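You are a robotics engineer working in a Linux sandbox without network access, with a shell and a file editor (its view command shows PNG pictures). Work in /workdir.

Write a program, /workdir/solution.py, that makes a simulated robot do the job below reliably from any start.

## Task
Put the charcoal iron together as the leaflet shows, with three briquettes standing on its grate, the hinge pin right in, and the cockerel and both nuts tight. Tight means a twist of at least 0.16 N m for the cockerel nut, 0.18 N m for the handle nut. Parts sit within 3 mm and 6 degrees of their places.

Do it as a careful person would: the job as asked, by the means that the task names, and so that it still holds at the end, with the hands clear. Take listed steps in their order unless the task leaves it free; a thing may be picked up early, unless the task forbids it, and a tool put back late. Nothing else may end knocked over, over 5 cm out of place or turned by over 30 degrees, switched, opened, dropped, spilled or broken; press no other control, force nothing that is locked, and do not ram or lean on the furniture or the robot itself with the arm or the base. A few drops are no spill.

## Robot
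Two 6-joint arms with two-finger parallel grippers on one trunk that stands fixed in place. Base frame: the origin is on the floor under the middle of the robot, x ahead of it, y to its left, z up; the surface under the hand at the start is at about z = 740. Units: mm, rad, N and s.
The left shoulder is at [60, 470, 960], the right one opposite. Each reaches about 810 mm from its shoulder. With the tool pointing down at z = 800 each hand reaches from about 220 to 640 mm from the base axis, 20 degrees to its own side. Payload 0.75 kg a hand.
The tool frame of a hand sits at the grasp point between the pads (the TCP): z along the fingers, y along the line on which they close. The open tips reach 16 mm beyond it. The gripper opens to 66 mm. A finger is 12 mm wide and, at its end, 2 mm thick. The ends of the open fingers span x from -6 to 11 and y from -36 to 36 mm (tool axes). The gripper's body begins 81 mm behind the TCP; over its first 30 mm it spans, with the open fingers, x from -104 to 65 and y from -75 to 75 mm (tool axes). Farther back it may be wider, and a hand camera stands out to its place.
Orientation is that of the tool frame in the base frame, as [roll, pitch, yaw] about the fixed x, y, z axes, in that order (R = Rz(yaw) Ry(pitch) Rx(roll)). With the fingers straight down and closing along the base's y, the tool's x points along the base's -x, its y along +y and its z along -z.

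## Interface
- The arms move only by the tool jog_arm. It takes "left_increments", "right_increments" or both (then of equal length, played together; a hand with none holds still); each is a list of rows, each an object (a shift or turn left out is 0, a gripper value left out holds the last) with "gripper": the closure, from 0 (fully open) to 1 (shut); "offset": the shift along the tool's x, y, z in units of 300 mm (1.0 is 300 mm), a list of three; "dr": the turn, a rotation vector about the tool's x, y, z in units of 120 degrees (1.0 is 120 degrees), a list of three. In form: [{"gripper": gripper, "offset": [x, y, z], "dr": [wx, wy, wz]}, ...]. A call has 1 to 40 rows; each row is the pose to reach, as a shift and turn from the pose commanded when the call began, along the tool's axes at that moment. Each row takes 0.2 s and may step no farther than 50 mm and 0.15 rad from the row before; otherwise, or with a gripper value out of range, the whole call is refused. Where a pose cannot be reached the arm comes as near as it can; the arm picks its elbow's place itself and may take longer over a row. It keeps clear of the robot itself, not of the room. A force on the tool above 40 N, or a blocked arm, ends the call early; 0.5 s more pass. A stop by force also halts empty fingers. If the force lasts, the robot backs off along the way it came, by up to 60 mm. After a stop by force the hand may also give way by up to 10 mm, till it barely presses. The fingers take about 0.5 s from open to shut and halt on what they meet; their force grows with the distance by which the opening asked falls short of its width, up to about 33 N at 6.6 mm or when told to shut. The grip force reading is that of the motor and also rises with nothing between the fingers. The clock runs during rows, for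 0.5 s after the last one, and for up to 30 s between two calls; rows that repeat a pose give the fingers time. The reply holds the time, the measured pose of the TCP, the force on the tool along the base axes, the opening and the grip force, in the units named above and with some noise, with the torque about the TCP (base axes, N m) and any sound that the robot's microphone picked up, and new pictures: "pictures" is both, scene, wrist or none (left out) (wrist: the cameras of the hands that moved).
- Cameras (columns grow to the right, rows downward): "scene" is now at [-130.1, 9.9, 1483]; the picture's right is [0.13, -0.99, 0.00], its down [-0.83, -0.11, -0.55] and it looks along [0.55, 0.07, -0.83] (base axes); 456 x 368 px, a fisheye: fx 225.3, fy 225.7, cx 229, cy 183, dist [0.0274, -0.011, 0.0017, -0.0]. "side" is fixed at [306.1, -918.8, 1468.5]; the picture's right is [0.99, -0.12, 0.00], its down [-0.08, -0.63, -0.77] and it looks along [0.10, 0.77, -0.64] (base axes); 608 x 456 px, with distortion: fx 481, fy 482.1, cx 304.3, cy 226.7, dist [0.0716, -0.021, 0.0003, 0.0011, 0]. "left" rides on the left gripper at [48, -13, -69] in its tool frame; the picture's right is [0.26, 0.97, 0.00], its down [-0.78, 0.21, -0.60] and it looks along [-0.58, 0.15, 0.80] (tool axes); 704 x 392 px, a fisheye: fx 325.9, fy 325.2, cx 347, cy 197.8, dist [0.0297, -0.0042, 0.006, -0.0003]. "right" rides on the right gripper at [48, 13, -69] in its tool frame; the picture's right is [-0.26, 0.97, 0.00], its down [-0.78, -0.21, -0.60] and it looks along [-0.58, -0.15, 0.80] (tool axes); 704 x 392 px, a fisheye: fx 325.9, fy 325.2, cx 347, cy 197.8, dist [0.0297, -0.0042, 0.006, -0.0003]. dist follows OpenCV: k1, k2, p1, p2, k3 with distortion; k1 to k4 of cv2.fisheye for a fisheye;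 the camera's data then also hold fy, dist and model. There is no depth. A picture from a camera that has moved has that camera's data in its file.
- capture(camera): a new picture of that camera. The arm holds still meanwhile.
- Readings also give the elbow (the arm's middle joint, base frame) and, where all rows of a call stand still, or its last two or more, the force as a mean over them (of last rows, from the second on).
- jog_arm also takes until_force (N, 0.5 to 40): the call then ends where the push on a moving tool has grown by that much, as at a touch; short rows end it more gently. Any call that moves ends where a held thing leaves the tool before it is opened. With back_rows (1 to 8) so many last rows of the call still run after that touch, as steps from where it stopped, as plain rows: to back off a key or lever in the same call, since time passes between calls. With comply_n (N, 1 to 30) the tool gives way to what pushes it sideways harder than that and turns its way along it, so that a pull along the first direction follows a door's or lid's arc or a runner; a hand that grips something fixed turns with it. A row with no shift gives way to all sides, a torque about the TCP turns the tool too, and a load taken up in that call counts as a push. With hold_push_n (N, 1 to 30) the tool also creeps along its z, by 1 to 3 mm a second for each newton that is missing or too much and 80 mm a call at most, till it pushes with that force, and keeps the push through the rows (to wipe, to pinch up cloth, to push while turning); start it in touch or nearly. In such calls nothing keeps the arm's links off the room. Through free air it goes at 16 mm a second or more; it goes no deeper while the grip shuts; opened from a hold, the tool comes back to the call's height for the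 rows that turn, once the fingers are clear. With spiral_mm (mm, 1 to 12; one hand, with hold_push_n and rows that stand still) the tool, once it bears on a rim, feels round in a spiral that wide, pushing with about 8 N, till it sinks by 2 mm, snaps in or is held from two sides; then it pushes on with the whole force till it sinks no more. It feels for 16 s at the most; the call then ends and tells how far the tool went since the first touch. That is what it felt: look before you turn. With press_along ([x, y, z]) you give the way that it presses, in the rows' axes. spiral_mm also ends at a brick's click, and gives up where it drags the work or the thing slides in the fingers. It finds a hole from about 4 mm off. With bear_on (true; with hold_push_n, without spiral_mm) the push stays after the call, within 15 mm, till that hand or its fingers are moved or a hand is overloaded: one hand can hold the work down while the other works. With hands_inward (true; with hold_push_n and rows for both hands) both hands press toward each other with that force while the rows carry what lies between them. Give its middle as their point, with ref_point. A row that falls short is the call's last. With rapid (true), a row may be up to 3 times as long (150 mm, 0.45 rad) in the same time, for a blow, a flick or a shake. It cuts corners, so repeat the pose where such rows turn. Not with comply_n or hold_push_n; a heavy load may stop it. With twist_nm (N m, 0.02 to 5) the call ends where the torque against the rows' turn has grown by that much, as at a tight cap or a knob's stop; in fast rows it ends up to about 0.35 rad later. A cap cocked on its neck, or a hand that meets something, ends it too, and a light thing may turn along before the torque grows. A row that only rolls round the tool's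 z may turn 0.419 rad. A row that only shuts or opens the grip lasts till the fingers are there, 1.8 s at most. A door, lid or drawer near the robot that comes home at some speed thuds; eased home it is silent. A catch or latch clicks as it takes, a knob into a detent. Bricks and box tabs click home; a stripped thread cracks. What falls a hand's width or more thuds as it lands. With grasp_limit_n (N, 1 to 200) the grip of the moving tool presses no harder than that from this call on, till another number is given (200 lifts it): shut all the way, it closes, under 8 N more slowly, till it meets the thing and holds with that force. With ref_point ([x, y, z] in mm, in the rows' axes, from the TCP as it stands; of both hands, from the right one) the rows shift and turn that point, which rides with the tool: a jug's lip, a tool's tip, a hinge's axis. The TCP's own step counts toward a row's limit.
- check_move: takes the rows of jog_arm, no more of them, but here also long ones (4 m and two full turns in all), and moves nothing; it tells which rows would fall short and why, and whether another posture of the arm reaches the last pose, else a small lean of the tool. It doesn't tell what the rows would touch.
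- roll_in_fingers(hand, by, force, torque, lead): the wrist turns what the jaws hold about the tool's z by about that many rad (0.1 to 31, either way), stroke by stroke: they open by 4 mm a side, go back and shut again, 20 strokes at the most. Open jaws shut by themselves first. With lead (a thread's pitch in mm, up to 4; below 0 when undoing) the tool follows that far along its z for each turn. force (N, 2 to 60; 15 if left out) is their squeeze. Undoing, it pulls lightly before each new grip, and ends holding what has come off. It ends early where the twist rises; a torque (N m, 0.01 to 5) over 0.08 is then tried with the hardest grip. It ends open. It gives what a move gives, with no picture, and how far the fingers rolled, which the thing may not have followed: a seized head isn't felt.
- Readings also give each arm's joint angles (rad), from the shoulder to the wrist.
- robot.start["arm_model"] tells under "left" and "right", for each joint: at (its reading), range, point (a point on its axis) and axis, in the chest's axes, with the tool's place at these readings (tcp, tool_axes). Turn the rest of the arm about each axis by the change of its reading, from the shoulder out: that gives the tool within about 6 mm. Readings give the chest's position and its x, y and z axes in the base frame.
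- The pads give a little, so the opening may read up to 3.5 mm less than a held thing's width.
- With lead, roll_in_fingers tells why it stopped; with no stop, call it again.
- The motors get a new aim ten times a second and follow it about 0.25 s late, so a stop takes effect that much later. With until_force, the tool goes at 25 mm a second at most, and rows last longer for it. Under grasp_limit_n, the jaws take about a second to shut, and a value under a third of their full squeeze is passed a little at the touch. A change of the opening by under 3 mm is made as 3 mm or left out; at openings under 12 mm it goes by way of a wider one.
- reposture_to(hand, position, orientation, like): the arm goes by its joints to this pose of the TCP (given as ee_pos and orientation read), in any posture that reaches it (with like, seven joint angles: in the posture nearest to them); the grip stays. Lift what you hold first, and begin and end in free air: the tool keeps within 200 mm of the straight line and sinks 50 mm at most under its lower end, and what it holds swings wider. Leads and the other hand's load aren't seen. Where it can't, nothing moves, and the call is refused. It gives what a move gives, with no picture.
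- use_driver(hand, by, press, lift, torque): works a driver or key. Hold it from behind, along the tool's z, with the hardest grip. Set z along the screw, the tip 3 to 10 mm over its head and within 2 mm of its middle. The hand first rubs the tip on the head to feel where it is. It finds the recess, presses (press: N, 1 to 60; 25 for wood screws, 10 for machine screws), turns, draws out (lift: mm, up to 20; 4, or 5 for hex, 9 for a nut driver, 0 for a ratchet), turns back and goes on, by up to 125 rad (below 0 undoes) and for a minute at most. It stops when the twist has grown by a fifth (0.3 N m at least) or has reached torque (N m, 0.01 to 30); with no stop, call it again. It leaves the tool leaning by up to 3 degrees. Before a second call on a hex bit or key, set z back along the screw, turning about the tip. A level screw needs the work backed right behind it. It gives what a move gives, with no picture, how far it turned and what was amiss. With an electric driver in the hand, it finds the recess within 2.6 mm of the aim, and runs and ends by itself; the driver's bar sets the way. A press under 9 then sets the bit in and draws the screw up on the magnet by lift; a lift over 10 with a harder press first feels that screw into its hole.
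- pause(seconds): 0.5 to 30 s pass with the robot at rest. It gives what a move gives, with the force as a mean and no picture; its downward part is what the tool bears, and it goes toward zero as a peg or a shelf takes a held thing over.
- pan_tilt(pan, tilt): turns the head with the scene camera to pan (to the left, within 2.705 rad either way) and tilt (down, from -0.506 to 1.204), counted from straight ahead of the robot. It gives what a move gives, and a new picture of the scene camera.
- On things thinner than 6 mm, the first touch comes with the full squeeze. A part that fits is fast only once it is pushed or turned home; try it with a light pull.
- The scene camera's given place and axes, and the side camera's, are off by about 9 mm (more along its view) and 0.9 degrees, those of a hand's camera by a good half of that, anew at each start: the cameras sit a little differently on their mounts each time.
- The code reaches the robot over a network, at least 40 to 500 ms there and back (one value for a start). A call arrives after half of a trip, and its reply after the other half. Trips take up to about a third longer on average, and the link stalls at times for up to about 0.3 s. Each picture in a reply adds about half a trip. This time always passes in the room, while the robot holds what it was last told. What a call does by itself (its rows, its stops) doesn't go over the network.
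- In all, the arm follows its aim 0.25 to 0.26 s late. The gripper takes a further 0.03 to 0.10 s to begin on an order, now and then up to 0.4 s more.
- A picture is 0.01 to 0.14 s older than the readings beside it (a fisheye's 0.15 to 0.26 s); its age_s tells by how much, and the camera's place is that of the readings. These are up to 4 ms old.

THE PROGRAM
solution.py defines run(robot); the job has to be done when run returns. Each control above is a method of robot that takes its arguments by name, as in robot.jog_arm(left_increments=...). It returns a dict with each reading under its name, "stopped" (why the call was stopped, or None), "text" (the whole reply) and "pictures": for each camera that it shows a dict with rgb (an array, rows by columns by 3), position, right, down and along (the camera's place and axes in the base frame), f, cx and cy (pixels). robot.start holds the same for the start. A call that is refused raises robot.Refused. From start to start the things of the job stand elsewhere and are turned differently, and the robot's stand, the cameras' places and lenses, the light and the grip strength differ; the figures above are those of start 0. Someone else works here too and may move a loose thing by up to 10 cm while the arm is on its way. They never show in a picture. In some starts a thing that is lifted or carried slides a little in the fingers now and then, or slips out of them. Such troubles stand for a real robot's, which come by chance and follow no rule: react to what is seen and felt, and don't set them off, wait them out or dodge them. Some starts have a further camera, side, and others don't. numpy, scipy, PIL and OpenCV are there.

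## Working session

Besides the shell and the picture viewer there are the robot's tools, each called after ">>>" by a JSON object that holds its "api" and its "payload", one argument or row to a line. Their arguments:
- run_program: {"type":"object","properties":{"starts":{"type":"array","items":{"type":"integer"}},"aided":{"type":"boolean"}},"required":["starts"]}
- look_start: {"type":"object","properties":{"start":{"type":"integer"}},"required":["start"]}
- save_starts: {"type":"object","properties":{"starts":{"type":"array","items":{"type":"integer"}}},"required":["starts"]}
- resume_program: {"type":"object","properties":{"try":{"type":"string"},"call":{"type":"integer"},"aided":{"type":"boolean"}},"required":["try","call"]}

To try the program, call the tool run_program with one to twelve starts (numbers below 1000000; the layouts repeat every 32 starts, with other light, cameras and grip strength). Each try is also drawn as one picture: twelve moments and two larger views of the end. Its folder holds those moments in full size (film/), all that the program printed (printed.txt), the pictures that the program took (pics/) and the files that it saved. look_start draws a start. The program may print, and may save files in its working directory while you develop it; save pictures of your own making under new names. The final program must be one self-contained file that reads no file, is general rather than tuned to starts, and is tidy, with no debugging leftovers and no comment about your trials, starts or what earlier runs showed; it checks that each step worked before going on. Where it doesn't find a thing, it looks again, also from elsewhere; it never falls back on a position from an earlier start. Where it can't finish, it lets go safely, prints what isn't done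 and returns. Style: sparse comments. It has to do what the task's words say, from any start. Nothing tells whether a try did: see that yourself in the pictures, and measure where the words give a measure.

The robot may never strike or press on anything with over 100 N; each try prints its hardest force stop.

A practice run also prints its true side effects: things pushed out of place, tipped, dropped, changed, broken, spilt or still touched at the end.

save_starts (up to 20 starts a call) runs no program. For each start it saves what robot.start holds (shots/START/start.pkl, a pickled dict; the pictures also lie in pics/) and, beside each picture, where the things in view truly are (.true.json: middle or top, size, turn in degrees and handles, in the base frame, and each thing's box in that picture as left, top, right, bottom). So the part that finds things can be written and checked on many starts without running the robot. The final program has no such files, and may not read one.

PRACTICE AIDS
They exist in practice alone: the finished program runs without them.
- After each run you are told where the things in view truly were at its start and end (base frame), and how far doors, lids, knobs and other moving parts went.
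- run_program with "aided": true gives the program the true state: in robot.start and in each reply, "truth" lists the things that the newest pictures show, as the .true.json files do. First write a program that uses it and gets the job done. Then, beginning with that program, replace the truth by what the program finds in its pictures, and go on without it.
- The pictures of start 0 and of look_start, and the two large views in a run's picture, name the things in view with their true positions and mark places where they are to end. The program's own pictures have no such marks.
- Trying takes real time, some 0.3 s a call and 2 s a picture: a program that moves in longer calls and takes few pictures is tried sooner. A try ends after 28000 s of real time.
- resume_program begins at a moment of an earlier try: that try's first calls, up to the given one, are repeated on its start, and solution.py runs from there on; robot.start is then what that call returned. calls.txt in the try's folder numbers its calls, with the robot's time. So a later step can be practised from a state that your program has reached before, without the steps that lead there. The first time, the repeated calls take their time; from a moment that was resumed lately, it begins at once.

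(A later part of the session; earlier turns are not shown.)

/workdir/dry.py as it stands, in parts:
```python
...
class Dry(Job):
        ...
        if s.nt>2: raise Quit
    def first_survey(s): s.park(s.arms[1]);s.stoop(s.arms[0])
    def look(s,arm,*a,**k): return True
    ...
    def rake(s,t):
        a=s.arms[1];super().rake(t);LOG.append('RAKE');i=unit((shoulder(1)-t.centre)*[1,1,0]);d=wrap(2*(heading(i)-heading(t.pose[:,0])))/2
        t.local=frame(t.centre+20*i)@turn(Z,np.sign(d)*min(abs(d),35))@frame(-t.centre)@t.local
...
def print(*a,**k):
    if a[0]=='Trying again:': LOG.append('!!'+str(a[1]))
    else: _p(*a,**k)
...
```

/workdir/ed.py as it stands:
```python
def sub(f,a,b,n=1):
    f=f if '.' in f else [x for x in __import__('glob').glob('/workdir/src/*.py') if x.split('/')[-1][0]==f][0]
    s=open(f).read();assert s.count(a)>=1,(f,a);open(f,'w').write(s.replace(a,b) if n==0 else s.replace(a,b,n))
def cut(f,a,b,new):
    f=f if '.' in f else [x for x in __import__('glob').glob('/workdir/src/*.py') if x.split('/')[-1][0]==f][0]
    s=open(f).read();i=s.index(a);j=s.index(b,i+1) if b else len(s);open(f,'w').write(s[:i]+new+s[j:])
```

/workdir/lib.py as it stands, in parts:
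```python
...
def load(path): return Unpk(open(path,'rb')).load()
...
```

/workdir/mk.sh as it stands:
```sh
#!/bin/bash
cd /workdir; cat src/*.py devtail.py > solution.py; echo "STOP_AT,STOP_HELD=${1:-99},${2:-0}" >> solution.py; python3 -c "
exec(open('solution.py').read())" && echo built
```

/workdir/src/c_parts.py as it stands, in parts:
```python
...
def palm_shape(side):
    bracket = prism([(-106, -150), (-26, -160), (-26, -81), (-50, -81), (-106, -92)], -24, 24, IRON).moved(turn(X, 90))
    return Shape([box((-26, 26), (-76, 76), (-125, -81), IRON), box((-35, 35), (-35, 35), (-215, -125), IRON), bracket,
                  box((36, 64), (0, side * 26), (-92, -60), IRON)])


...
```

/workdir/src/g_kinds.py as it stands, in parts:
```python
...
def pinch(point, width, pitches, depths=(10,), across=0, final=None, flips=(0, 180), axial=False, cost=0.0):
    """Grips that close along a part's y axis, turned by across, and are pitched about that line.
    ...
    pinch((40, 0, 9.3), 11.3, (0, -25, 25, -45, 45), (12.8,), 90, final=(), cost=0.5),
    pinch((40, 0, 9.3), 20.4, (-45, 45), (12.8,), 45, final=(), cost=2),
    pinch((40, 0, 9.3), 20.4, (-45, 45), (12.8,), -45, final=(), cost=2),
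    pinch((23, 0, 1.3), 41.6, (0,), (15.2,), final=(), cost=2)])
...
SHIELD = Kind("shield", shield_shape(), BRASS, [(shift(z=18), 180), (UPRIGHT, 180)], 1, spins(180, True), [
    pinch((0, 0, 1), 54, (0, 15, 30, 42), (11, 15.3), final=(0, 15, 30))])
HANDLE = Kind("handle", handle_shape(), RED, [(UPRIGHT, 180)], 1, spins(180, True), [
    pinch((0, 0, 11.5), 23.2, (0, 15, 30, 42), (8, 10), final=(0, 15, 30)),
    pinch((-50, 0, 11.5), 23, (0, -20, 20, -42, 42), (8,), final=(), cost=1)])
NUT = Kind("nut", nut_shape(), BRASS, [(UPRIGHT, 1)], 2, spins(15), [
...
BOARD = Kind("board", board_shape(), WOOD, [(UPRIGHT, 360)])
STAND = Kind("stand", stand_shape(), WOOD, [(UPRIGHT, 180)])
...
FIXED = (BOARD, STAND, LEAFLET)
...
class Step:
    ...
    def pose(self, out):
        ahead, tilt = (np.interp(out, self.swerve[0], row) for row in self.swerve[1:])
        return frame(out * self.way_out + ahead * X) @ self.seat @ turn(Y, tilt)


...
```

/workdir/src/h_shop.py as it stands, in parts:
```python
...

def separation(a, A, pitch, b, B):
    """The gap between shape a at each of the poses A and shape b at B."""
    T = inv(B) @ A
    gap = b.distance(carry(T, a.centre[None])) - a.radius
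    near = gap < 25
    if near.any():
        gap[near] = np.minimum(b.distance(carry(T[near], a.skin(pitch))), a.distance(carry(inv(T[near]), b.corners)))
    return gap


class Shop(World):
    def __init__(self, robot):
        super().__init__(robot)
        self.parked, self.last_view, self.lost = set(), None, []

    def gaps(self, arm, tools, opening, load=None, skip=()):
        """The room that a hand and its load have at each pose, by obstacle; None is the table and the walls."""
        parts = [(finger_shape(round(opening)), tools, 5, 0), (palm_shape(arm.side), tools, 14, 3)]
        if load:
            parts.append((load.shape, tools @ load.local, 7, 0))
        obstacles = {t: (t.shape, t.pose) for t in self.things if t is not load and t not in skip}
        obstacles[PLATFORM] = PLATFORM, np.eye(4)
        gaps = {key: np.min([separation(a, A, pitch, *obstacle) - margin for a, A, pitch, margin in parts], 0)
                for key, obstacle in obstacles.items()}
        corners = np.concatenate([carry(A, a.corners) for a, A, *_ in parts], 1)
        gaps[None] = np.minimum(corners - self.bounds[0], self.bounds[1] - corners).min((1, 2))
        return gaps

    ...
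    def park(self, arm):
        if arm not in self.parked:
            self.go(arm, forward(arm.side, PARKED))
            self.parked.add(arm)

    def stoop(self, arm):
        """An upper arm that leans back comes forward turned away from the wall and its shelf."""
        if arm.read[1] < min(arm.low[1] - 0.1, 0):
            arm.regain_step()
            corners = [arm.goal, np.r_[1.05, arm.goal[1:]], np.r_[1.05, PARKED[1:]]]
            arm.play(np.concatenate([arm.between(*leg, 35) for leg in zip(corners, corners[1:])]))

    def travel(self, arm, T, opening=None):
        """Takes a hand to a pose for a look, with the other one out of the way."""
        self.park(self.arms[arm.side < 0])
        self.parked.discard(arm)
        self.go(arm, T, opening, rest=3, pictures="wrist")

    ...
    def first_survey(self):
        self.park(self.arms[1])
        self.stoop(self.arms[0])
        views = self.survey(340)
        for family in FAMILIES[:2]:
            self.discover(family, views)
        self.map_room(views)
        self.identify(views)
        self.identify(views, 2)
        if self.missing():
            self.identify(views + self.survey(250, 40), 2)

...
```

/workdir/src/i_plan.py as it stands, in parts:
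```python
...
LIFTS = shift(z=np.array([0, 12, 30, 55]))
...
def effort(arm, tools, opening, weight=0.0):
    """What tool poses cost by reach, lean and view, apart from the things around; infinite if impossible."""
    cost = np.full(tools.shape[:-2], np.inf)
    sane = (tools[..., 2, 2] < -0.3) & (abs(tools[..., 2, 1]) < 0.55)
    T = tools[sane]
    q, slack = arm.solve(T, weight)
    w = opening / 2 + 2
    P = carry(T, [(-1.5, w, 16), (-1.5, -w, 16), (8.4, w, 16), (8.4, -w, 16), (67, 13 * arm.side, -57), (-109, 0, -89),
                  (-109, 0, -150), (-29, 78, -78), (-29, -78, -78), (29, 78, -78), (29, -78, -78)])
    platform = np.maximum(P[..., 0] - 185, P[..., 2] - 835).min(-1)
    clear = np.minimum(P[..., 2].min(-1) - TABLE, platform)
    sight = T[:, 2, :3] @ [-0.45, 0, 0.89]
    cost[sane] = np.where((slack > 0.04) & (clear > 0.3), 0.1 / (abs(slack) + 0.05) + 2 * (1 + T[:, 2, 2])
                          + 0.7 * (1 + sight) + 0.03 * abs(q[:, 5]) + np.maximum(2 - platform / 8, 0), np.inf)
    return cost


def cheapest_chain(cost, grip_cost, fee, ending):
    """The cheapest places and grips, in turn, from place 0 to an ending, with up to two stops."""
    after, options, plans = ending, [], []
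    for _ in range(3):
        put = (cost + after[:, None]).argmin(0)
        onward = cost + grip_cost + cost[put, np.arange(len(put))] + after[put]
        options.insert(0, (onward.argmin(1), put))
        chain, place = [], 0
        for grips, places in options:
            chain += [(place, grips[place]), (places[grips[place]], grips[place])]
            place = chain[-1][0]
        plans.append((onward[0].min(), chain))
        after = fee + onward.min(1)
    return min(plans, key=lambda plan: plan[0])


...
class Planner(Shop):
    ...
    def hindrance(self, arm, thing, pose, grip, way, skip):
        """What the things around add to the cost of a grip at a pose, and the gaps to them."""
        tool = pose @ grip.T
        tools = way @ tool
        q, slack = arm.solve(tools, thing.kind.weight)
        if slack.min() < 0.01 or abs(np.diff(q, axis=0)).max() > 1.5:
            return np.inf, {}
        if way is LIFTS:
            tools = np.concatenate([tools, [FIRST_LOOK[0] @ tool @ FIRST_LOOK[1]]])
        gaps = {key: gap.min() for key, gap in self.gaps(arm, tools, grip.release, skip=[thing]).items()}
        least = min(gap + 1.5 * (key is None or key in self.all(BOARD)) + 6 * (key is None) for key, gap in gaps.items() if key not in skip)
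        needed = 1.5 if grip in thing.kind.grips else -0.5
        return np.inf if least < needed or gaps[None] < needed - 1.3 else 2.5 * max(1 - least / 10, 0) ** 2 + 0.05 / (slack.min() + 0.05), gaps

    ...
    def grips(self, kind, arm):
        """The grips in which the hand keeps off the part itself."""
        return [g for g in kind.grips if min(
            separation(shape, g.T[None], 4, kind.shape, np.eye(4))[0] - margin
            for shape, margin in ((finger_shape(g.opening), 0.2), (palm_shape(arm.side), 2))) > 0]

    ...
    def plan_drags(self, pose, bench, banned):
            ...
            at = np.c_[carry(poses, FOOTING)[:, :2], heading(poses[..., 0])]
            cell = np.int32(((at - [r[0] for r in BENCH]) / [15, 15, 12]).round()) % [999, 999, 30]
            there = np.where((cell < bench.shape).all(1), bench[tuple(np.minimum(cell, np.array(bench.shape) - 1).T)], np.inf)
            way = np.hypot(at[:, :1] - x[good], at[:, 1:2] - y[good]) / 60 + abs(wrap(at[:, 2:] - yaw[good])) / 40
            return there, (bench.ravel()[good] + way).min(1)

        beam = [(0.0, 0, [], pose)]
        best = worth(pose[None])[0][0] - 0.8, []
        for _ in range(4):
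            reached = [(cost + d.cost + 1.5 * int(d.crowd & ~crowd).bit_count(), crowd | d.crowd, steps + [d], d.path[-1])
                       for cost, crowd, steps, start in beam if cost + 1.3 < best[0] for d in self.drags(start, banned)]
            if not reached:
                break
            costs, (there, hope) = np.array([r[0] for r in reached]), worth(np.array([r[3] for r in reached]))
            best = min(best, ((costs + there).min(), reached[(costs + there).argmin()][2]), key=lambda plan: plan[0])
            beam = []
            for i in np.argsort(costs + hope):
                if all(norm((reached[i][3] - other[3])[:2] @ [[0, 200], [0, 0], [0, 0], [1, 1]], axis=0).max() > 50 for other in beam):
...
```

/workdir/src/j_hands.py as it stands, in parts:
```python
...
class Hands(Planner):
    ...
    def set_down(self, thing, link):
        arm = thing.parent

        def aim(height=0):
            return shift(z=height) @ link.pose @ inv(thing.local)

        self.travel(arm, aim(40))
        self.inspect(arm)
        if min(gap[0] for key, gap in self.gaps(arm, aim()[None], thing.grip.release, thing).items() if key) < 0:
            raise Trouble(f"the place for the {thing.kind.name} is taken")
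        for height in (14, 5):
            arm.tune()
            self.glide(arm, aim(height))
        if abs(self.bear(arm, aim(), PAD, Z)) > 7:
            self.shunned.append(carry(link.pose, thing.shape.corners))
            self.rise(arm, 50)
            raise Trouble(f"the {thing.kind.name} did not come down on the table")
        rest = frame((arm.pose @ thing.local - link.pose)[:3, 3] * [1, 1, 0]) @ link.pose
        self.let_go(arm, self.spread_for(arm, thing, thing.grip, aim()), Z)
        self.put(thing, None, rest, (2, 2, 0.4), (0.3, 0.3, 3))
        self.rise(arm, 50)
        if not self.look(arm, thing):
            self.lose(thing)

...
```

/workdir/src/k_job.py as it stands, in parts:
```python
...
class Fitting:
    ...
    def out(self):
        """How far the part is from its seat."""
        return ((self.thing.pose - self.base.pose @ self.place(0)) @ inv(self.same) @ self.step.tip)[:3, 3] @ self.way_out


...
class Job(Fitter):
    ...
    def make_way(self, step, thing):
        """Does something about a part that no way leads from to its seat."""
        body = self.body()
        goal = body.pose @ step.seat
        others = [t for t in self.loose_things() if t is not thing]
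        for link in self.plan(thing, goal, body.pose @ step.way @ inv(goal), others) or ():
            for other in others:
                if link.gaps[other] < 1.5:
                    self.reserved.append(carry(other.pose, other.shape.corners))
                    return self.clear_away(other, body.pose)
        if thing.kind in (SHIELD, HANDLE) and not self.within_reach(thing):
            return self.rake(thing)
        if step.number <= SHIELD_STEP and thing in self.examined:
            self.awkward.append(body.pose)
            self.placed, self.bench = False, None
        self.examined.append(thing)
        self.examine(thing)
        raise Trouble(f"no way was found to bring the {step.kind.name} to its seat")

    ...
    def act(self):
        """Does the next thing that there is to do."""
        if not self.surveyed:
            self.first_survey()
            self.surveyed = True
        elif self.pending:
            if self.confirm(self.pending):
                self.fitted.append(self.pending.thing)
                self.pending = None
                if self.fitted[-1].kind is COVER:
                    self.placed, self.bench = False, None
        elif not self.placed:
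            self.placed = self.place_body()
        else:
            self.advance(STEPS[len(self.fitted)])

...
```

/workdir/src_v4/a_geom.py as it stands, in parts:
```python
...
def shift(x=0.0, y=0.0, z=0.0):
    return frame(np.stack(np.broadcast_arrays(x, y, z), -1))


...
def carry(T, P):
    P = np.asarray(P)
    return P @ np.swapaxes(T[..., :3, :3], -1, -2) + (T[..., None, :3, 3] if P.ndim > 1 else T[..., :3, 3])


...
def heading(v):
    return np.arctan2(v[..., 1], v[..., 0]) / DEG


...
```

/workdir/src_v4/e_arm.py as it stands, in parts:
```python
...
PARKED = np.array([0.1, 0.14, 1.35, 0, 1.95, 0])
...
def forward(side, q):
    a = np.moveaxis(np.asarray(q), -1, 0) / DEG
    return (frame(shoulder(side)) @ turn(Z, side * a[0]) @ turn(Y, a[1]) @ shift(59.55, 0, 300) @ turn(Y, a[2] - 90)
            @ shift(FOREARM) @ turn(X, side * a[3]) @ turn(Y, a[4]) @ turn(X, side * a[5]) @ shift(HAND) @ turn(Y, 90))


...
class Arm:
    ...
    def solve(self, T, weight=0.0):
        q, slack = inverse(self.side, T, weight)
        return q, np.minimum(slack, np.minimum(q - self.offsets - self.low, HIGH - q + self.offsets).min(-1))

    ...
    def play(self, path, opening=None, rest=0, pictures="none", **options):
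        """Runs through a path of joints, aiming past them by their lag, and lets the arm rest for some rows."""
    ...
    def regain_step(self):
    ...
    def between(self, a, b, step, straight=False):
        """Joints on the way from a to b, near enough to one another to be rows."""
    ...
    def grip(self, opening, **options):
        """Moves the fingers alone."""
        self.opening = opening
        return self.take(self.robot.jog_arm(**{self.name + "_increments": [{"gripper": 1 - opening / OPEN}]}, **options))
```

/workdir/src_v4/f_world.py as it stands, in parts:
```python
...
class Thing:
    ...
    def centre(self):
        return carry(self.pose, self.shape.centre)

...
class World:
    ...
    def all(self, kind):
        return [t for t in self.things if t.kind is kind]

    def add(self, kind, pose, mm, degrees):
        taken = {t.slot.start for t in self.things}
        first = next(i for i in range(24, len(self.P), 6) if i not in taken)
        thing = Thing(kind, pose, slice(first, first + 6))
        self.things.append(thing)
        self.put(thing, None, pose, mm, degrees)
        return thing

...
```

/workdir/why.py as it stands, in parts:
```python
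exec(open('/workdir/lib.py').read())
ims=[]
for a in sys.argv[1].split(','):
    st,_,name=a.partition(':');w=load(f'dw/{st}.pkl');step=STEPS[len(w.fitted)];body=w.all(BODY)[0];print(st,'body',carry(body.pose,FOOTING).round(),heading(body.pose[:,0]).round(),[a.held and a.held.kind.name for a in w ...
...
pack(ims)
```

```bash
cd /workdir && cat speed.py; for r in 016_start18 016_start12 023_start18 027_start18; do echo $r; python3 speed.py $r | tail -12; grep CK runs/$r/trace.txt | tail -1; done
```

```text
import sys,os,glob
run='runs/'+sys.argv[1]
T={}
for l in open(run+'/calls.txt'):
    p=l.split()
    try:T[int(p[0])]=float(p[1])
    except: pass
fs=sorted((int(os.path.basename(f)[:-4]),os.path.getmtime(f)) for f in glob.glob(run+'/ck/*.npy'))
for (a,s),(b,t) in zip(fs,fs[1:]):
    if a in T and b>a: print(f"{a}-{b} sim {T[b]-T[a]:.0f} real {t-s:.0f} ratio {(t-s)/(T[b]-T[a]):.2f}")
016_start18
303-310 sim 13 real 21 ratio 1.63
310-318 sim 13 real 22 ratio 1.65
318-325 sim 13 real 22 ratio 1.65
325-333 sim 14 real 20 ratio 1.42
333-340 sim 13 real 20 ratio 1.49
340-355 sim 31 real 42 ratio 1.35
355-363 sim 20 real 24 ratio 1.19
363-370 sim 13 real 17 ratio 1.35
370-371 sim 5 real 8 ratio 1.57
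371-372 sim 2 real 4 ratio 1.90
372-373 sim 2 real 4 ratio 1.90
373-374 sim 2 real 4 ratio 1.97
374 888s == CK 5 cpu90
016_start12
390-398 sim 16 real 19 ratio 1.22
398-405 sim 16 real 18 ratio 1.18
405-413 sim 16 real 21 ratio 1.35
413-420 sim 16 real 17 ratio 1.09
420-428 sim 16 real 18 ratio 1.16
428-435 sim 16 real 17 ratio 1.09
435-450 sim 34 real 46 ratio 1.37
450-458 sim 23 real 25 ratio 1.06
458-465 sim 16 real 21 ratio 1.34
465-468 sim 13 real 20 ratio 1.48
468-469 sim 3 real 5 ratio 1.88
469-470 sim 3 real 5 ratio 1.89
470 1311s == CK 5 cpu119
023_start18
434-448 sim 29 real 56 ratio 1.93
448-464 sim 44 real 66 ratio 1.50
464-472 sim 18 real 22 ratio 1.24
472-498 sim 56 real 90 ratio 1.59
498-507 sim 28 real 29 ratio 1.03
507-516 sim 23 real 33 ratio 1.45
516-526 sim 26 real 28 ratio 1.07
526-536 sim 24 real 25 ratio 1.03
536-537 sim 3 real 4 ratio 1.46
537-546 sim 24 real 26 ratio 1.10
546-554 sim 15 real 20 ratio 1.30
554-562 sim 18 real 21 ratio 1.20
562 1365s == CK 7 cpu42
027_start18
731-732 sim 1 real 4 ratio 3.04
732-739 sim 16 real 24 ratio 1.52
739-757 sim 40 real 73 ratio 1.82
757-758 sim 2 real 4 ratio 2.67
758-767 sim 26 real 37 ratio 1.42
767-789 sim 59 real 150 ratio 2.54
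789-790 sim 1 real 4 ratio 3.15
790-799 sim 24 real 30 ratio 1.25
799-858 sim 158 real 455 ratio 2.87
858-860 sim 7 real 12 ratio 1.57
860-867 sim 16 real 25 ratio 1.52
867-927 sim 160 real 423 ratio 2.64
927 2271s == CK 15 cpu39
```

```bash
cd /workdir && sleep 240; cat dry0.txt dry1.txt
```

```text
0 OK sim1152 calls509 cpu41 {'put grate': 1, 'put lid': 1, 'put short sleeve': 2, 'drag': 3, 'put shutter': 1, 'put briquette': 1, 'put handle': 1, 'put cockerel': 2} 
1 FAIL at 7 sim721 calls316 cpu36 {'put handle': 2, 'put lid': 1, 'drag': 4, 'put shutter': 1, 'put briquette': 1, 'put long sleeve': 1, 'put cockerel': 3} 
    handl:r0 r0 | handl:r0 r0 | lid:l0 l0 | lid:l0 l0 | D400,76,67 | D347,80,89 | shutt:r20 r20 r35 r55 | shutt:r20 r20 r35 r55 | shutt:r35 r55 | shutt:r35 r55 | grate:l15 l15 | grate:l15 l15 | briqu:l15 l15 | briqu:l15 l15 | briqu:l0 l0 | briqu:l0 l0 | briqu:l30 l30 l0 l0 | briqu:l30 l30 l0 l0 | briqu:l0 l0 | briqu:l0 l0 | lid:l0 l0 | lid:l0 l0 | handl:r15 r15 | handl:r15 r15 | long :r15 r15 | long :r15 r15 | D361,31,88 | D338,-40,84 | hinge:r0 r15 | hinge:r0 r15 | cocke:r48 r52 r25 r25 l0 l0 | cocke:r48 r52 l0 l0 | !!the place for the cockerel is taken | cocke:r52 r52 l0 l0 | !!the place for the cockerel is taken | cocke:r52 r52 l0 l0 | !!the place for the cockerel is taken
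2 OK sim1172 calls511 cpu67 {'put lid': 1, 'put handle': 2, 'drag': 4, 'put shutter': 1, 'put briquette': 1, 'put short sleeve': 1, 'put cockerel': 2} 
3 OK sim1325 calls548 cpu69 {'put handle': 1, 'drag': 3, 'put long sleeve': 3, 'put cockerel': 2, 'put short sleeve': 2, 'put nut': 2} 
20 FAIL at 10 sim959 calls404 cpu38 {'put handle': 1, 'drag': 4, 'put shutter': 1, 'put briquette': 1, 'put short sleeve': 2, 'put cockerel': 2} 
    handl:l15 l15 | handl:l15 l15 | D446,79,22 | D404,117,67 | shutt:r0 r0 r35 r55 | shutt:r0 r0 r35 r55 | shutt:r35 r55 | shutt:r35 r55 | grate:l0 l0 | grate:l0 l0 | briqu:l0 l0 | briqu:l0 l0 | briqu:l0 l0 | briqu:l0 l0 | briqu:l30 l30 l0 l0 | briqu:l30 l30 l0 l0 | briqu:l0 l0 | briqu:l0 l0 | lid:l0 l0 | lid:l0 l0 | short:r15 r15 | short:r15 r15 | D372,31,71 | hinge:r0 r15 | hinge:r0 r15 | cocke:r40 r60 l25 l25 l0 l0 | cocke:r40 r60 l25 l25 l0 l0 | cocke:l25 l25 l0 l0 | cocke:l25 l25 l0 l0 | cocke:l0 l0 | cocke:l0 l0 | short:r0 r0 | short:r0 r0 | short:r30 r30 l15 l15 | short:r30 r30 l15 l15 | short:l15 l15 | short:l15 l15 | shiel:NONE | lost | RAKE | shiel:NONE | lost | RAKE | shiel:NONE | !!no way was found to bring the shield to its seat | shiel:NONE | !!no way was found to bring the shield to its seat | D386,108,67 | shiel:NONE | !!no way was found to bring the shield to its seat
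19 FAIL at 13 sim928 calls408 cpu32 {'put lid': 1, 'drag': 6, 'put shutter': 1, 'put cockerel': 2} 
    lid:l0 l0 | lid:l0 l0 | D456,71,17 | D436,72,5 | D409,89,-24 | shutt:r0 r0 l35 l55 | shutt:r0 r0 l35 l55 | shutt:l35 l55 | shutt:l35 l55 | grate:l0 l0 | grate:l0 l0 | briqu:l0 l0 | briqu:l0 l0 | briqu:l0 l0 | briqu:l0 l0 | briqu:l0 l0 | briqu:l0 l0 | lid:l0 l0 | lid:l0 l0 | D416,4,-26 | D379,-37,-26 | D399,-77,-27 | hinge:r0 r15 | hinge:r0 r15 | cocke:r3 r0 r40 r60 r0 r0 | cocke:r3 r0 r40 r60 r0 r0 | cocke:r40 r60 r0 r0 | cocke:r40 r60 r0 r0 | cocke:r0 r0 | cocke:r0 r0 | short:r15 r15 | short:r15 r15 | short:r15 r15 | short:r15 r15 | shiel:r15 r15 | shiel:r15 r15 | long :r15 r15 | long :r15 r15 | long :r0 r0 | long :r0 r0 | handl:NONE | !!the handle is out of reach | handl:NONE | !!the handle is out of reach | handl:NONE | !!the handle is out of reach
12 OK sim1310 calls560 cpu62 {'put short sleeve': 2, 'drag': 4, 'put briquette': 3, 'put handle': 1, 'put long sleeve': 2, 'put cockerel': 2} 
26 FAIL at 0 sim282 calls121 cpu69 {'put long sleeve': 2, 'drag': 4, 'put lid': 1, 'put handle': 1} 
```

```bash
cd /workdir && export OMP_NUM_THREADS=1; tail -n +6 dry1.txt | cut -c1-1500; python3 why.py 20,19,26,1; python3 - <<'E'
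exec(open('lib.py').read())
w=load('dw/1.pkl');a=w.arms[1];t=a.held;print(t.centre, t.local.round(2))
print({(k.kind.name if isinstance(k,Thing) else str(k)[:9]):v.round(1)[0] for k,v in w.gaps(a,(shift(z=-40)@a.pose)[None],t.grip.release,t).items() if v<10})
E
```

```text
26 FAIL at 0 sim282 calls121 cpu69 {'put long sleeve': 2, 'drag': 4, 'put lid': 1, 'put handle': 1} 
20 body [386. 106. 740.] 60.0 [None, None]
  shield [ 627. -171.  759.] 12 options
     r g5 w54 lean15 c0.8 einf stand-0.9 table17.1
     r g7 w54 lean15 c1.1 einf stand-1.0 table17.0
     r g11 w54 lean30 c0.9 einf stand-2.0 table15.9
     r g9 w54 lean30 c0.6 einf stand-2.1 table15.9
  shield [381.  97. 842.] 26 options
     l g5 w54 lean15 c0.3 e0.1 lid11.3 hinge pin23.2
     l g5 w54 lean15 c0.3 e0.1 lid11.3 cockerel23.2
     l g4 w54 lean15 c0.3 e0.2 lid7.7 body24.1
  spots 386
19 body [398. -82. 740.] -28.0 [None, None]
  handle [603. -53. 752.] 0 options
  handle [389. -77. 892.] 28 options
     r g4 w23.2 lean15 c0.3 e0.1 lid19.9 long sleeve24.3
     r g5 w23.2 lean15 c0.3 e0.1 lid20.2 long sleeve24.3
     r g2 w23.2 lean0 c0.3 e0.1 long sleeve24.2 lid24.2
  spots 969
26 body [417. 152. 740.] 85.0 [None, None]
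  shutter [680. -99. 746.] 2 options
     r g29 w20.4 lean45 c1.7 einf shield-2.9 stand1.4
     r g28 w20.4 lean45 c1.3 einf shield-3.3 stand-3.0
  shutter [408.  51. 780.] 5 options
     r g5 w17.6 lean45 c0.9 e1.5 body2.6 board24.2
     r g3 w17.6 lean55 c1.2 e1.4 body2.9 board9.5
     r g4 w17.6 lean45 c1.4 e1.5 body2.7 board25.8
  spots 579
1 body [333. -41. 740.] 83.0 [None, 'cockerel']
  cockerel [345.  51. 848.] 2 options
     l g1 w7 lean0 c0.3 e0.1 body17.6 lid20.2
     l g0 w7 lean0 c0.3 e1.5 lid2.5 body17.6
  spots 7020
[310.39 209.78 806.9 ] [[ -0.     0.62   0.79 -22.6 ]
 [  1.    -0.     0.    -1.3 ]
 [  0.     0.79  -0.62  34.32]
 [  0.     0.     0.     1.  ]]
{'body': np.float64(6.9), 'lid': np.float64(6.9), '<__main__': np.float64(-0.1), 'None': np.float64(0.0)}
```

View /workdir/v/a.png

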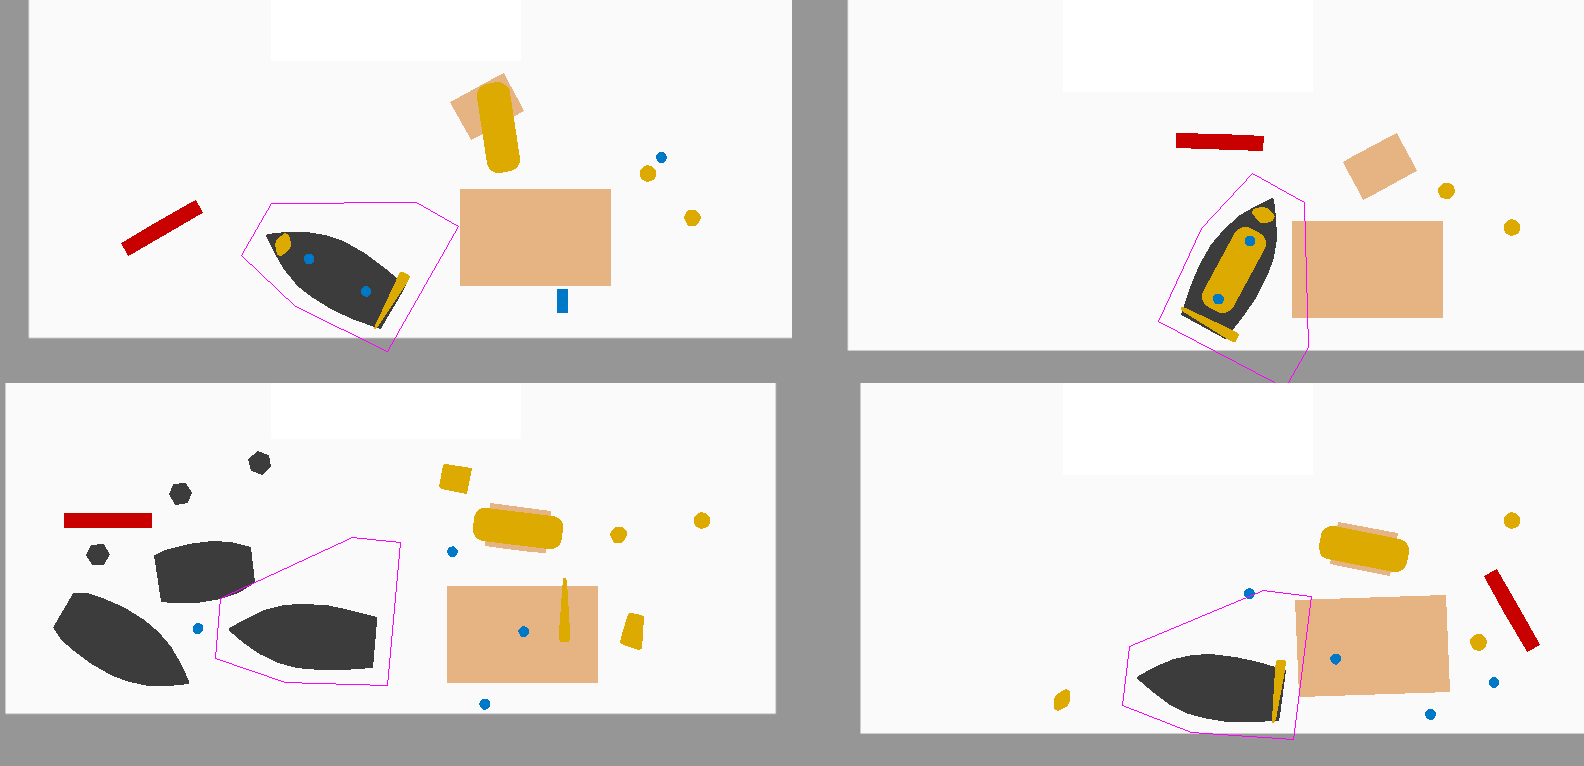

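```bash
cd /workdir && export OMP_NUM_THREADS=1; python3 - <<'E'
exec(open('lib.py').read())
w=load('dw/19.pkl');a=w.arms[1];t=w.all(HANDLE)[0];print(t.pose.round(2))
for i,g in enumerate(HANDLE.grips):
    T=t.pose@HANDLE.same@g.T;print(i,g in w.grips(HANDLE,a),a.solve(T)[1].round(2),effort(a,T,33)) if i>15 else 0
E
cat dry0.txt dry1.txt | cut -c1-200 | grep -v '^  '
```

```text
[[ -0.03   1.     0.   603.  ]
 [ -1.    -0.03   0.   -53.  ]
 [  0.     0.     1.   740.1 ]
 [  0.     0.     0.     1.  ]]
16 True [-1.15 -0.56 -2.28 -1.77] [inf inf inf inf]
17 True [-1.2  -0.52 -2.32 -1.74] [inf inf inf inf]
18 True [-1.65 -0.17 -2.66 -1.38] [inf inf inf inf]
19 True [-1.7  -0.13 -2.69 -1.34] [inf inf inf inf]
20 True [-0.7  -1.01 -1.81 -2.08] [inf inf inf inf]
21 True [-0.74 -0.96 -1.86 -2.05] [inf inf inf inf]
22 True [-2.18  0.01 -2.94 -0.89] [inf inf inf inf]
23 True [-2.22  0.01 -2.96 -0.85] [inf inf inf inf]
24 True [-0.33 -1.49 -1.26 -2.29] [inf inf inf inf]
25 False [-0.35 -1.45 -1.31 -2.28] [inf inf inf inf]
0 OK sim1152 calls509 cpu41 {'put grate': 1, 'put lid': 1, 'put short sleeve': 2, 'drag': 3, 'put shutter': 1, 'put briquette': 1, 'put handle': 1, 'put cockerel': 2} 
1 FAIL at 7 sim721 calls316 cpu36 {'put handle': 2, 'put lid': 1, 'drag': 4, 'put shutter': 1, 'put briquette': 1, 'put long sleeve': 1, 'put cockerel': 3} 
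2 OK sim1172 calls511 cpu67 {'put lid': 1, 'put handle': 2, 'drag': 4, 'put shutter': 1, 'put briquette': 1, 'put short sleeve': 1, 'put cockerel': 2} 
3 OK sim1325 calls548 cpu69 {'put handle': 1, 'drag': 3, 'put long sleeve': 3, 'put cockerel': 2, 'put short sleeve': 2, 'put nut': 2} 
4 OK sim1111 calls489 cpu80 {'put handle': 1, 'put grate': 1, 'put lid': 1, 'drag': 5, 'put briquette': 1, 'put cockerel': 2} 
20 FAIL at 10 sim959 calls404 cpu38 {'put handle': 1, 'drag': 4, 'put shutter': 1, 'put briquette': 1, 'put short sleeve': 2, 'put cockerel': 2} 
19 FAIL at 13 sim928 calls408 cpu32 {'put lid': 1, 'drag': 6, 'put shutter': 1, 'put cockerel': 2} 
12 OK sim1310 calls560 cpu62 {'put short sleeve': 2, 'drag': 4, 'put briquette': 3, 'put handle': 1, 'put long sleeve': 2, 'put cockerel': 2} 
26 FAIL at 0 sim282 calls121 cpu69 {'put long sleeve': 2, 'drag': 4, 'put lid': 1, 'put handle': 1} 
10 OK sim1248 calls535 cpu79 {'put handle': 2, 'put shutter': 1, 'put lid': 1, 'drag': 4, 'put briquette': 1, 'put long sleeve': 2, 'put cockerel': 2} 
```

```bash
cd /workdir && export OMP_NUM_THREADS=1; python3 - <<'E'
from ed import *
sub('g',"pinch((-50, 0, 11.5), 23, (0, -20, 20, -42, 42), (8,), final=(), cost=1)])","pinch((-58, 0, 11.5), 23, (0, 25, -25, -40, -50), (8,), final=(), cost=1)])")
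sub('g',"""    pinch((0, 0, 1), 54, (0, 15, 30, 42), (11, 15.3), final=(0, 15, 30))])""","""    pinch((0, 0, 1), 54, (0, 15, 30, 42), (11, 15.3), final=(0, 15, 30)),
    pinch((-14, 0, 1), 54, (0, -15, 15, -30, 30, -42), (12,), final=(0, -15, 15, -30, 30), cost=1)])""")
sub('g',"20.4, (-45, 45), (12.8,), 45,","20.4, (-46, -38, 38, 46), (12.8,), 45,")
sub('g',"20.4, (-45, 45), (12.8,), -45,","20.4, (-46, -38, 38, 46), (12.8,), -45,")
sub('i',"(key is None or key in self.all(BOARD))","(key is None or key in self.all(BOARD) + self.all(STAND))")
sub('h',"self.parked, self.last_view, self.lost = set(), None, []","self.parked, self.last_view, self.lost, self.margin = set(), None, [], MARGIN")
sub('h',"(palm_shape(arm.side), tools, 14, 3)]","(palm_shape(arm.side), tools, 14, self.margin)]")
sub('h',"def separation(","MARGIN = 3  # kept free round the gripper's body, where that can be done\n\n\ndef separation(")
sub('k',"""        self.examined.append(thing)
""","""        self.examined.append(thing)
        self.margin = -1
""")
sub('k',"""                self.pending = None
                if self.fitted[-1]""","""                self.pending, self.margin = None, MARGIN
                if self.fitted[-1]""")
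sub('j',"""thing.grip.release, thing).items() if key) < 0:
""","""thing.grip.release, thing).items() if key) < -1:
            self.shunned.append(carry(link.pose, thing.shape.corners))
""")
E
python3 - <<'E'
exec(open('/workdir/lib.py').read())
for g in HANDLE.grips[16::2]: print((g.T[:3,2]).round(2),g.T[:3,3].round())
E
```

```text
[ 0.  0. -1.] [-55.   0.  20.]
[-0.42  0.   -0.91] [-52.   0.  17.]
[ 0.42  0.   -0.91] [-58.   0.  20.]
[ 0.64  0.   -0.77] [-61.   0.  20.]
[ 0.77  0.   -0.64] [-62.   0.  19.]
```

```bash
cd /workdir && export OMP_NUM_THREADS=1; cat dry0.txt dry1.txt | cut -c1-200 | grep -v '^  ' | sort -n | cut -c1-40; pkill -f dry.py; python3 dry.py 20,1 > dry0.txt 2>&1 & python3 dry.py 19,26 > dry1.txt 2>&1; wait; cat dry0.txt dry1.txt | cut -c1-900
```

```text
0 OK sim1152 calls509 cpu41 {'put grate'
1 FAIL at 7 sim721 calls316 cpu36 {'put 
2 OK sim1172 calls511 cpu67 {'put lid': 
3 OK sim1325 calls548 cpu69 {'put handle
4 OK sim1111 calls489 cpu80 {'put handle
5 OK sim1213 calls530 cpu62 {'put handle
6 FAIL at 0 sim0 calls1 cpu0 {} 
10 OK sim1248 calls535 cpu79 {'put handl
12 OK sim1310 calls560 cpu62 {'put short
14 FAIL at 7 sim645 calls281 cpu71 {'put
19 FAIL at 13 sim928 calls408 cpu32 {'pu
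20 FAIL at 10 sim959 calls404 cpu38 {'pu
26 FAIL at 0 sim282 calls121 cpu69 {'put
20 OK sim1408 calls589 cpu67 {'put handle': 1, 'drag': 3, 'put shutter': 1, 'put briquette': 1, 'put short sleeve': 2, 'put cockerel': 2, 'put long sleeve': 3, 'put nut': 2} 
1 OK sim1177 calls506 cpu66 {'put handle': 2, 'put lid': 1, 'drag': 4, 'put shutter': 1, 'put briquette': 1, 'put long sleeve': 1, 'put cockerel': 1} 
19 FAIL at 13 sim929 calls408 cpu58 {'put lid': 1, 'drag': 6, 'put shutter': 1, 'put cockerel': 2} 
    lid:l0 l0 | lid:l0 l0 | D456,71,17 | D409,80,-18 | D417,81,-20 | shutt:r0 r0 l35 l55 | shutt:r0 r0 l35 l55 | shutt:l35 l55 | shutt:l35 l55 | grate:l0 l0 | grate:l0 l0 | briqu:l0 l0 | briqu:l0 l0 | briqu:l0 l0 | briqu:l0 l0 | briqu:l0 l0 | briqu:l0 l0 | lid:l0 l0 | lid:l0 l0 | D370,-31,-24 | D389,-68,-27 | D399,-80,-29 | hinge:r0 r15 | hinge:r0 r15 | cocke:r3 r0 r40 r60 r0 r0 | cocke:r3 r0 r40 r60 r0 r0 | cocke:r40 r60 r0 r0 | cocke:r40 r60 r0 r0 | cocke:r0 r0 | cocke:r0 r0 | short:r15 r15 | short:r15 r15 | short:r15 r15 | short:r15 r15 | shiel:r15 r15 | shiel:r15 r15 | long :r15 r15 | long :r15 r15 | long :r0 r0 | long :r0 r0 | handl:NONE | !!the handle is out of reach | handl:NONE | !!the handle is out of reach | handl:NONE | !!the handle is out of reach
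26 OK sim1249 calls531 cpu55 {'put long sleeve': 1, 'drag': 5, 'put shutter': 1, 'put briquette': 2, 'put cockerel': 2, 'put nut': 2} 
```

```bash
cd /workdir && export OMP_NUM_THREADS=1; python3 dry.py 6,14 | cut -c1-1200 & python3 why.py 19; wait; python3 why.py 14
```

```text
19 body [397. -80. 740.] -29.0 [None, None]
  handle [603. -53. 752.] 0 options
  handle [388. -75. 892.] 28 options
     r g4 w23.2 lean15 c0.3 e0.1 lid19.9 long sleeve24.3
     r g5 w23.2 lean15 c0.3 e0.1 lid20.2 long sleeve24.3
     r g0 w23.2 lean0 c0.3 e0.1 long sleeve24.2 lid24.2
  spots 964
6 FAIL at 0 sim0 calls1 cpu1 {} 
    !!no free way for the hand | !!no free way for the hand | !!no free way for the hand
14 FAIL at 7 sim678 calls295 cpu68 {'put short sleeve': 2, 'put long sleeve': 1, 'drag': 4, 'put briquette': 1, 'put handle': 1} 
    short:r15 r15 | short:r15 r15 | long :l15 l15 | long :l15 l15 | D508,140,136 | D379,110,83 | shutt:r35 r55 | shutt:r35 r55 | grate:l0 l0 | grate:l0 l0 | briqu:l15 l15 | briqu:l15 l15 | briqu:l0 l0 | briqu:l0 l0 | briqu:l30 l30 l0 l0 | briqu:l30 l30 l0 l0 | briqu:l0 l0 | briqu:l0 l0 | lid:l0 l0 | lid:l0 l0 | short:r15 r15 | short:r15 r15 | D355,55,86 | hinge:r0 r15 | hinge:r0 r15 | cocke:NONE | !!no way was found to bring the cockerel to its seat | cocke:NONE | !!no way was found to bring the cockerel to its seat | handl:l25 l25 | handl:l25 l25 | D324,78,84 | cocke:NONE | !!no way was found to bring the cockerel to its seat
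14 body [333.  77. 740.] 84.0 [None, None]
  cockerel [ 368. -329.  750.] 11 options
     r g55 w25 lean5 c0.2 e0.9 board2.9 table10.9
     r g53 w25 lean30 c0.4 e1.3 board1.5 table9.5
     r g54 w25 lean5 c1.0 e1.2 board2.9 table10.9
     r g41 w35.5 lean5 c0.2 einf board-1.7 table6.3
  cockerel [343. 170. 848.] 2 options
     l g1 w7 lean0 c0.4 e0.2 body17.6 lid20.2
     l g0 w7 lean0 c0.4 e0.5 lid6.5 body17.6
  spots 7040
```

```bash
cd /workdir && export OMP_NUM_THREADS=1; python3 - <<'E'
exec(open('lib.py').read())
w=load('dw/19.pkl');a=w.arms[1];t=w.all(HANDLE)[0]
for i,g in enumerate(HANDLE.grips):
    T=t.pose@HANDLE.same@g.T;print(i,g in w.grips(HANDLE,a),a.solve(T)[1].round(2),effort(a,T,33),a.solve(T)[0][1].round(2),a.solve(LIFTS@T[1])[1].round(2)) if i>21 else 0
w=load('dw/6.pkl');print(w.bounds,[(t.kind.name,t.centre.round()) for t in w.things if t.kind in FIXED])
for a in w.arms: print({(k.kind.name if isinstance(k,Thing) else str(k)[:9]):v.round(1)[0] for k,v in w.gaps(a,a.pose[None],66).items() if v<20},a.pose[:3,3])
E
```

```text
22 True [-2.19  0.03 -2.98 -0.9 ] [inf inf inf inf] [ 0.4   1.19  0.72  0.75  1.03 -1.47] [0.03 0.05 0.09 0.13]
23 True [-2.24  0.03 -3.   -0.86] [inf inf inf inf] [0.39 1.19 0.75 0.76 1.02 1.65] [0.03 0.06 0.09 0.14]
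24 True [-2.41  0.03 -3.06 -0.68] [inf inf inf inf] [ 0.36  1.19  0.82  1.    1.   -1.69] [0.03 0.06 0.1  0.15]
25 True [-2.45  0.02 -3.07 -0.64] [inf inf inf inf] [0.35 1.2  0.83 1.   1.   1.43] [0.02 0.05 0.09 0.14]
[[   0. -691.  740.]
 [ 900.  634. 2000.]] [('board', array([ 440., -250.,  752.])), ('stand', array([ 653., -241.,  749.])), ('leaflet', array([788.,   0., 874.]))]
{} [ 259.9  127.2 1088.2]
{'None': np.float64(-96.3)} [ 334.4 -709.1 1076. ]
```

```bash
cd /workdir && export OMP_NUM_THREADS=1; python3 - <<'E'
exec(open('lib.py').read())
print(forward(1,PARKED)[:3,3],forward(-1,PARKED)[:3,3])
for st in list(range(34))+[64,65]:
    s=pickle.load(open(f'shots/{st}/start.pkl','rb'));print(st,s['left_ee_pos'],s['right_ee_pos'],np.round(s['left_joint angles'][:2],2), end=' | ' if st%2==0 else '\n')
E
```

```text
[ 399.41 -435.95 1082.  ] [ 399.41  435.95 1082.  ]
0 [336.7, 104.6, 992.1] [303.9, -180.4, 1100.3] [0.92 0.37] | 1 [317.5, 155.2, 1019.6] [329.3, -125.7, 1017.6] [0.88 0.18]
2 [328.2, 131.2, 993.1] [333.6, -114.1, 1022.9] [0.9  0.27] | 3 [309.5, 170.1, 1060.9] [344.7, -75.1, 1040.3] [0.88 0.11]
4 [323.0, 143.6, 1048.0] [361.4, -208.3, 1012.5] [0.89 0.22] | 5 [311.8, 166.0, 1070.4] [342.2, -83.0, 990.9] [0.88 0.13]
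6 [259.9, 127.2, 1088.2] [334.4, -709.1, 1076.0] [1.04 0.14] | 7 [380.6, 170.9, 992.6] [338.4, -97.3, 992.1] [0.75 0.3 ]
8 [334.2, 251.2, 1106.7] [351.6, -28.2, 990.9] [ 0.67 -0.01] | 9 [330.3, 124.8, 1041.1] [328.2, -130.1, 1031.5] [0.91 0.29]
10 [333.1, 117.1, 991.7] [378.0, -176.0, 991.7] [0.91 0.32] | 11 [384.7, 310.4, 1069.4] [287.3, -24.0, 1046.8] [0.46 0.02]
12 [353.0, 224.0, 1038.3] [327.4, -130.0, 1051.6] [0.7  0.09] | 13 [318.0, 153.8, 1051.9] [334.4, -110.0, 991.1] [0.89 0.18]
14 [349.9, 227.9, 1071.2] [349.4, -44.4, 991.7] [0.7  0.07] | 15 [298.2, 190.3, 1116.1] [348.6, -45.8, 990.6] [0.87 0.06]
16 [329.0, 127.3, 1015.3] [366.3, -199.5, 992.0] [0.9  0.28] | 17 [316.1, 158.2, 1025.1] [316.1, -158.4, 1070.8] [0.88 0.16]
18 [298.9, 469.6, 1036.2] [302.8, -182.0, 1096.3] [ 0.   -0.39] | 19 [322.8, 144.2, 1014.8] [257.8, -130.8, 1101.7] [0.89 0.22]
20 [444.1, 295.8, 1020.6] [336.6, -104.4, 1019.6] [0.43 0.23] | 21 [298.6, 469.8, 1035.9] [303.1, -181.5, 1077.0] [ 0.   -0.39]
22 [278.1, 78.3, 1063.4] [374.9, -183.2, 1013.0] [1.06 0.33] | 23 [318.1, 155.1, 1049.2] [263.1, -118.9, 1085.7] [0.89 0.17]
24 [322.6, 143.5, 993.1] [339.0, -94.0, 992.2] [0.89 0.23] | 25 [336.1, 105.7, 991.3] [371.9, -188.4, 1017.4] [0.92 0.36]
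26 [309.5, 171.0, 1059.5] [333.8, -112.9, 991.3] [0.88 0.11] | 27 [344.5, 236.1, 1037.9] [349.4, -46.9, 1012.3] [0.69 0.04]
28 [334.8, 111.5, 1014.8] [258.7, -127.9, 1085.2] [0.92 0.34] | 29 [324.2, 139.4, 993.2] [330.8, -122.3, 993.0] [0.9  0.24]
30 [262.8, 120.4, 1084.2] [338.8, -95.3, 991.3] [1.04 0.17] | 31 [339.2, 96.3, 991.0] [321.2, -145.0, 1027.8] [0.93 0.4 ]
32 [271.3, 100.0, 1066.6] [318.6, -151.9, 1021.9] [1.05 0.25] | 33 [271.9, 98.1, 1067.5] [307.1, -174.5, 1057.7] [1.05 0.26]
64 [331.4, 121.3, 992.1] [376.9, -178.4, 993.1] [0.91 0.31] | 65 [322.9, 143.8, 1042.5] [263.6, -117.4, 1090.9] [0.89 0.22]
```

```bash
cd /workdir && export OMP_NUM_THREADS=1; python3 - <<'E'
from ed import *
cut('h',"    def stoop(","    def travel(",'''    def come_in(self):
        """Brings in the hands that start far out. An upper arm that leans back first turns away from the wall's shelf."""
        for arm in self.arms[::-1]:
            arm.regain_step()
            leaning = arm.read[1] < min(arm.low[1] - 0.1, 0)
            corners = [arm.goal, *([np.r_[1.05, q[1:]] for q in (arm.goal, PARKED)] if leaning else [PARKED])]
            if leaning or arm.side > 0 or arm.pose[1, 3] > 440:
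                arm.play(np.concatenate([arm.between(*leg, 38) for leg in zip(corners, corners[1:])]))
        self.parked.add(self.arms[1])

''')
sub('h',"""        self.park(self.arms[1])
        self.stoop(self.arms[0])
""","""        self.come_in()
""")
sub('dry.py',"s.park(s.arms[1]);s.stoop(s.arms[0])","s.come_in()")
sub('i',"(slack > 0.04) & (clear > 0.3)","(slack > 0.02) & (clear > 0.3)")
sub('i',"with up to two stops","with up to three stops")
sub('i',"    for _ in range(3):\n        put =","    for _ in range(4):\n        put =")
E
python3 dry.py 6,14 > dry0.txt 2>&1 & python3 dry.py 19,7 > dry1.txt 2>&1; wait; cat dry0.txt dry1.txt | cut -c1-1200
```

```text
   LIMIT left -0.03 shield
6 FAIL at 10 sim1033 calls426 cpu71 {'put lid': 1, 'put handle': 1, 'drag': 4, 'put briquette': 2, 'put long sleeve': 1, 'put cockerel': 3} 
    lid:l0 l0 | lid:l0 l0 | handl:l15 l15 | handl:l15 l15 | D446,15,158 | D399,113,81 | shutt:r35 r55 | shutt:r35 r55 | grate:l0 l0 | grate:l0 l0 | briqu:l15 l15 | briqu:l15 l15 | briqu:l30 l30 l0 l0 | briqu:l30 l30 l0 l0 | briqu:l0 l0 | briqu:l0 l0 | briqu:l30 l30 l0 l0 | briqu:l30 l30 l0 l0 | briqu:l0 l0 | briqu:l0 l0 | lid:l0 l0 | lid:l0 l0 | long :r0 r0 | long :r0 r0 | D357,-1,85 | hinge:r0 r15 | hinge:r0 r15 | cocke:r0 r0 r48 r52 l25 l25 l0 l0 | cocke:r0 r0 r48 r52 l25 l25 l0 l0 | cocke:r48 r52 l25 l25 l0 l0 | cocke:r48 r52 l25 l25 l0 l0 | cocke:l25 l25 l0 l0 | cocke:l25 l25 l0 l0 | cocke:l0 l0 | cocke:l0 l0 | short:r15 r15 | short:r15 r15 | short:r15 r15 | short:r15 r15 | shiel:NONE | lost | RAKE | shiel:NONE | !!no way was found to bring the shield to its seat | shiel:NONE | !!no way was found to bring the shield to its seat | D411,37,76 | shiel:NONE | !!no way was found to bring the shield to its seat
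14 OK sim1385 calls580 cpu69 {'put short sleeve': 4, 'put long sleeve': 1, 'drag': 3, 'put briquette': 1, 'put cockerel': 3, 'put handle': 1, 'put nut': 2} 
19 OK sim1103 calls480 cpu59 {'put lid': 1, 'drag': 6, 'put shutter': 1, 'put cockerel': 2, 'put handle': 1} 
   LIMIT right -0.03 hinge pin
7 OK sim1000 calls436 cpu51 {'put handle': 1, 'drag': 3, 'put shutter': 1, 'put briquette': 1, 'put cockerel': 1} 
```

```bash
cd /workdir && export OMP_NUM_THREADS=1; python3 why.py 6; python3 - <<'E'
exec(open('lib.py').read())
w=load('dw/6.pkl');t=w.all(SHIELD)[0];print(heading(t.pose[:,0]),w.all(STAND)[0].centre,heading(w.all(STAND)[0].pose[:,0]))
E
```

```text
6 body [410.  35. 740.] 69.0 [None, None]
  shield [ 634. -248.  759.] 22 options
     r g27 w54 lean42 c0.8 e1.6 stand0.7 table12.7
     r g26 w54 lean42 c1.2 e1.4 stand1.3 table12.7
     r g22 w54 lean30 c0.9 einf stand-0.0 table13.0
     r g25 w54 lean30 c0.9 einf stand-0.0 table13.0
  shield [407.  25. 842.] 47 options
     l g19 w54 lean15 c0.3 e0.1 lid16.5 body24.0
     l g4 w54 lean15 c0.3 e0.1 lid11.7 short sleeve24.0
     l g5 w54 lean15 c0.3 e0.1 lid15.3 short sleeve24.0
  spots 453
-126.0 [ 653. -241.  749.] -91.0
```

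```bash
cd /workdir && export OMP_NUM_THREADS=1; python3 - <<'E'
from ed import *
cut('g',"    pinch((0, 0, 1), 54,","HANDLE = Kind","""    pinch((0, 0, 1), 54, (0, 15, 30, 40), (11,)), pinch((0, 0, 1), 54, (0,), (15.3,), cost=0.6),
    *(pinch((x, 0, 1), 54, (0, -15, 15, -28, 28, -40, 40), (12,), cost=-x / 12) for x in (-12, -24))])
""")
E
python3 dry.py 6 > dry0.txt 2>&1 & python3 dry.py 12 > dry1.txt 2>&1; wait; cat dry0.txt dry1.txt | cut -c1-1200; ./mk.sh 99 0
```

```text
6 OK sim1357 calls572 cpu73 {'put lid': 1, 'put handle': 1, 'drag': 3, 'put briquette': 2, 'put long sleeve': 2, 'put cockerel': 3, 'put nut': 2} 
12 OK sim1369 calls583 cpu72 {'put short sleeve': 2, 'drag': 6, 'put briquette': 3, 'put handle': 1, 'put long sleeve': 2, 'put cockerel': 2} 
built
```

```bash
cd /workdir && export OMP_NUM_THREADS=1
(nice -n 19 python3 dry.py 8,9,11,13,15,16,17,18,21,22,23,24,25,27,28,29,30,31,0,1,2,3,4,5,10,20,26 1 > dry0.txt 2>&1 &)
```

```text
(no output)
```

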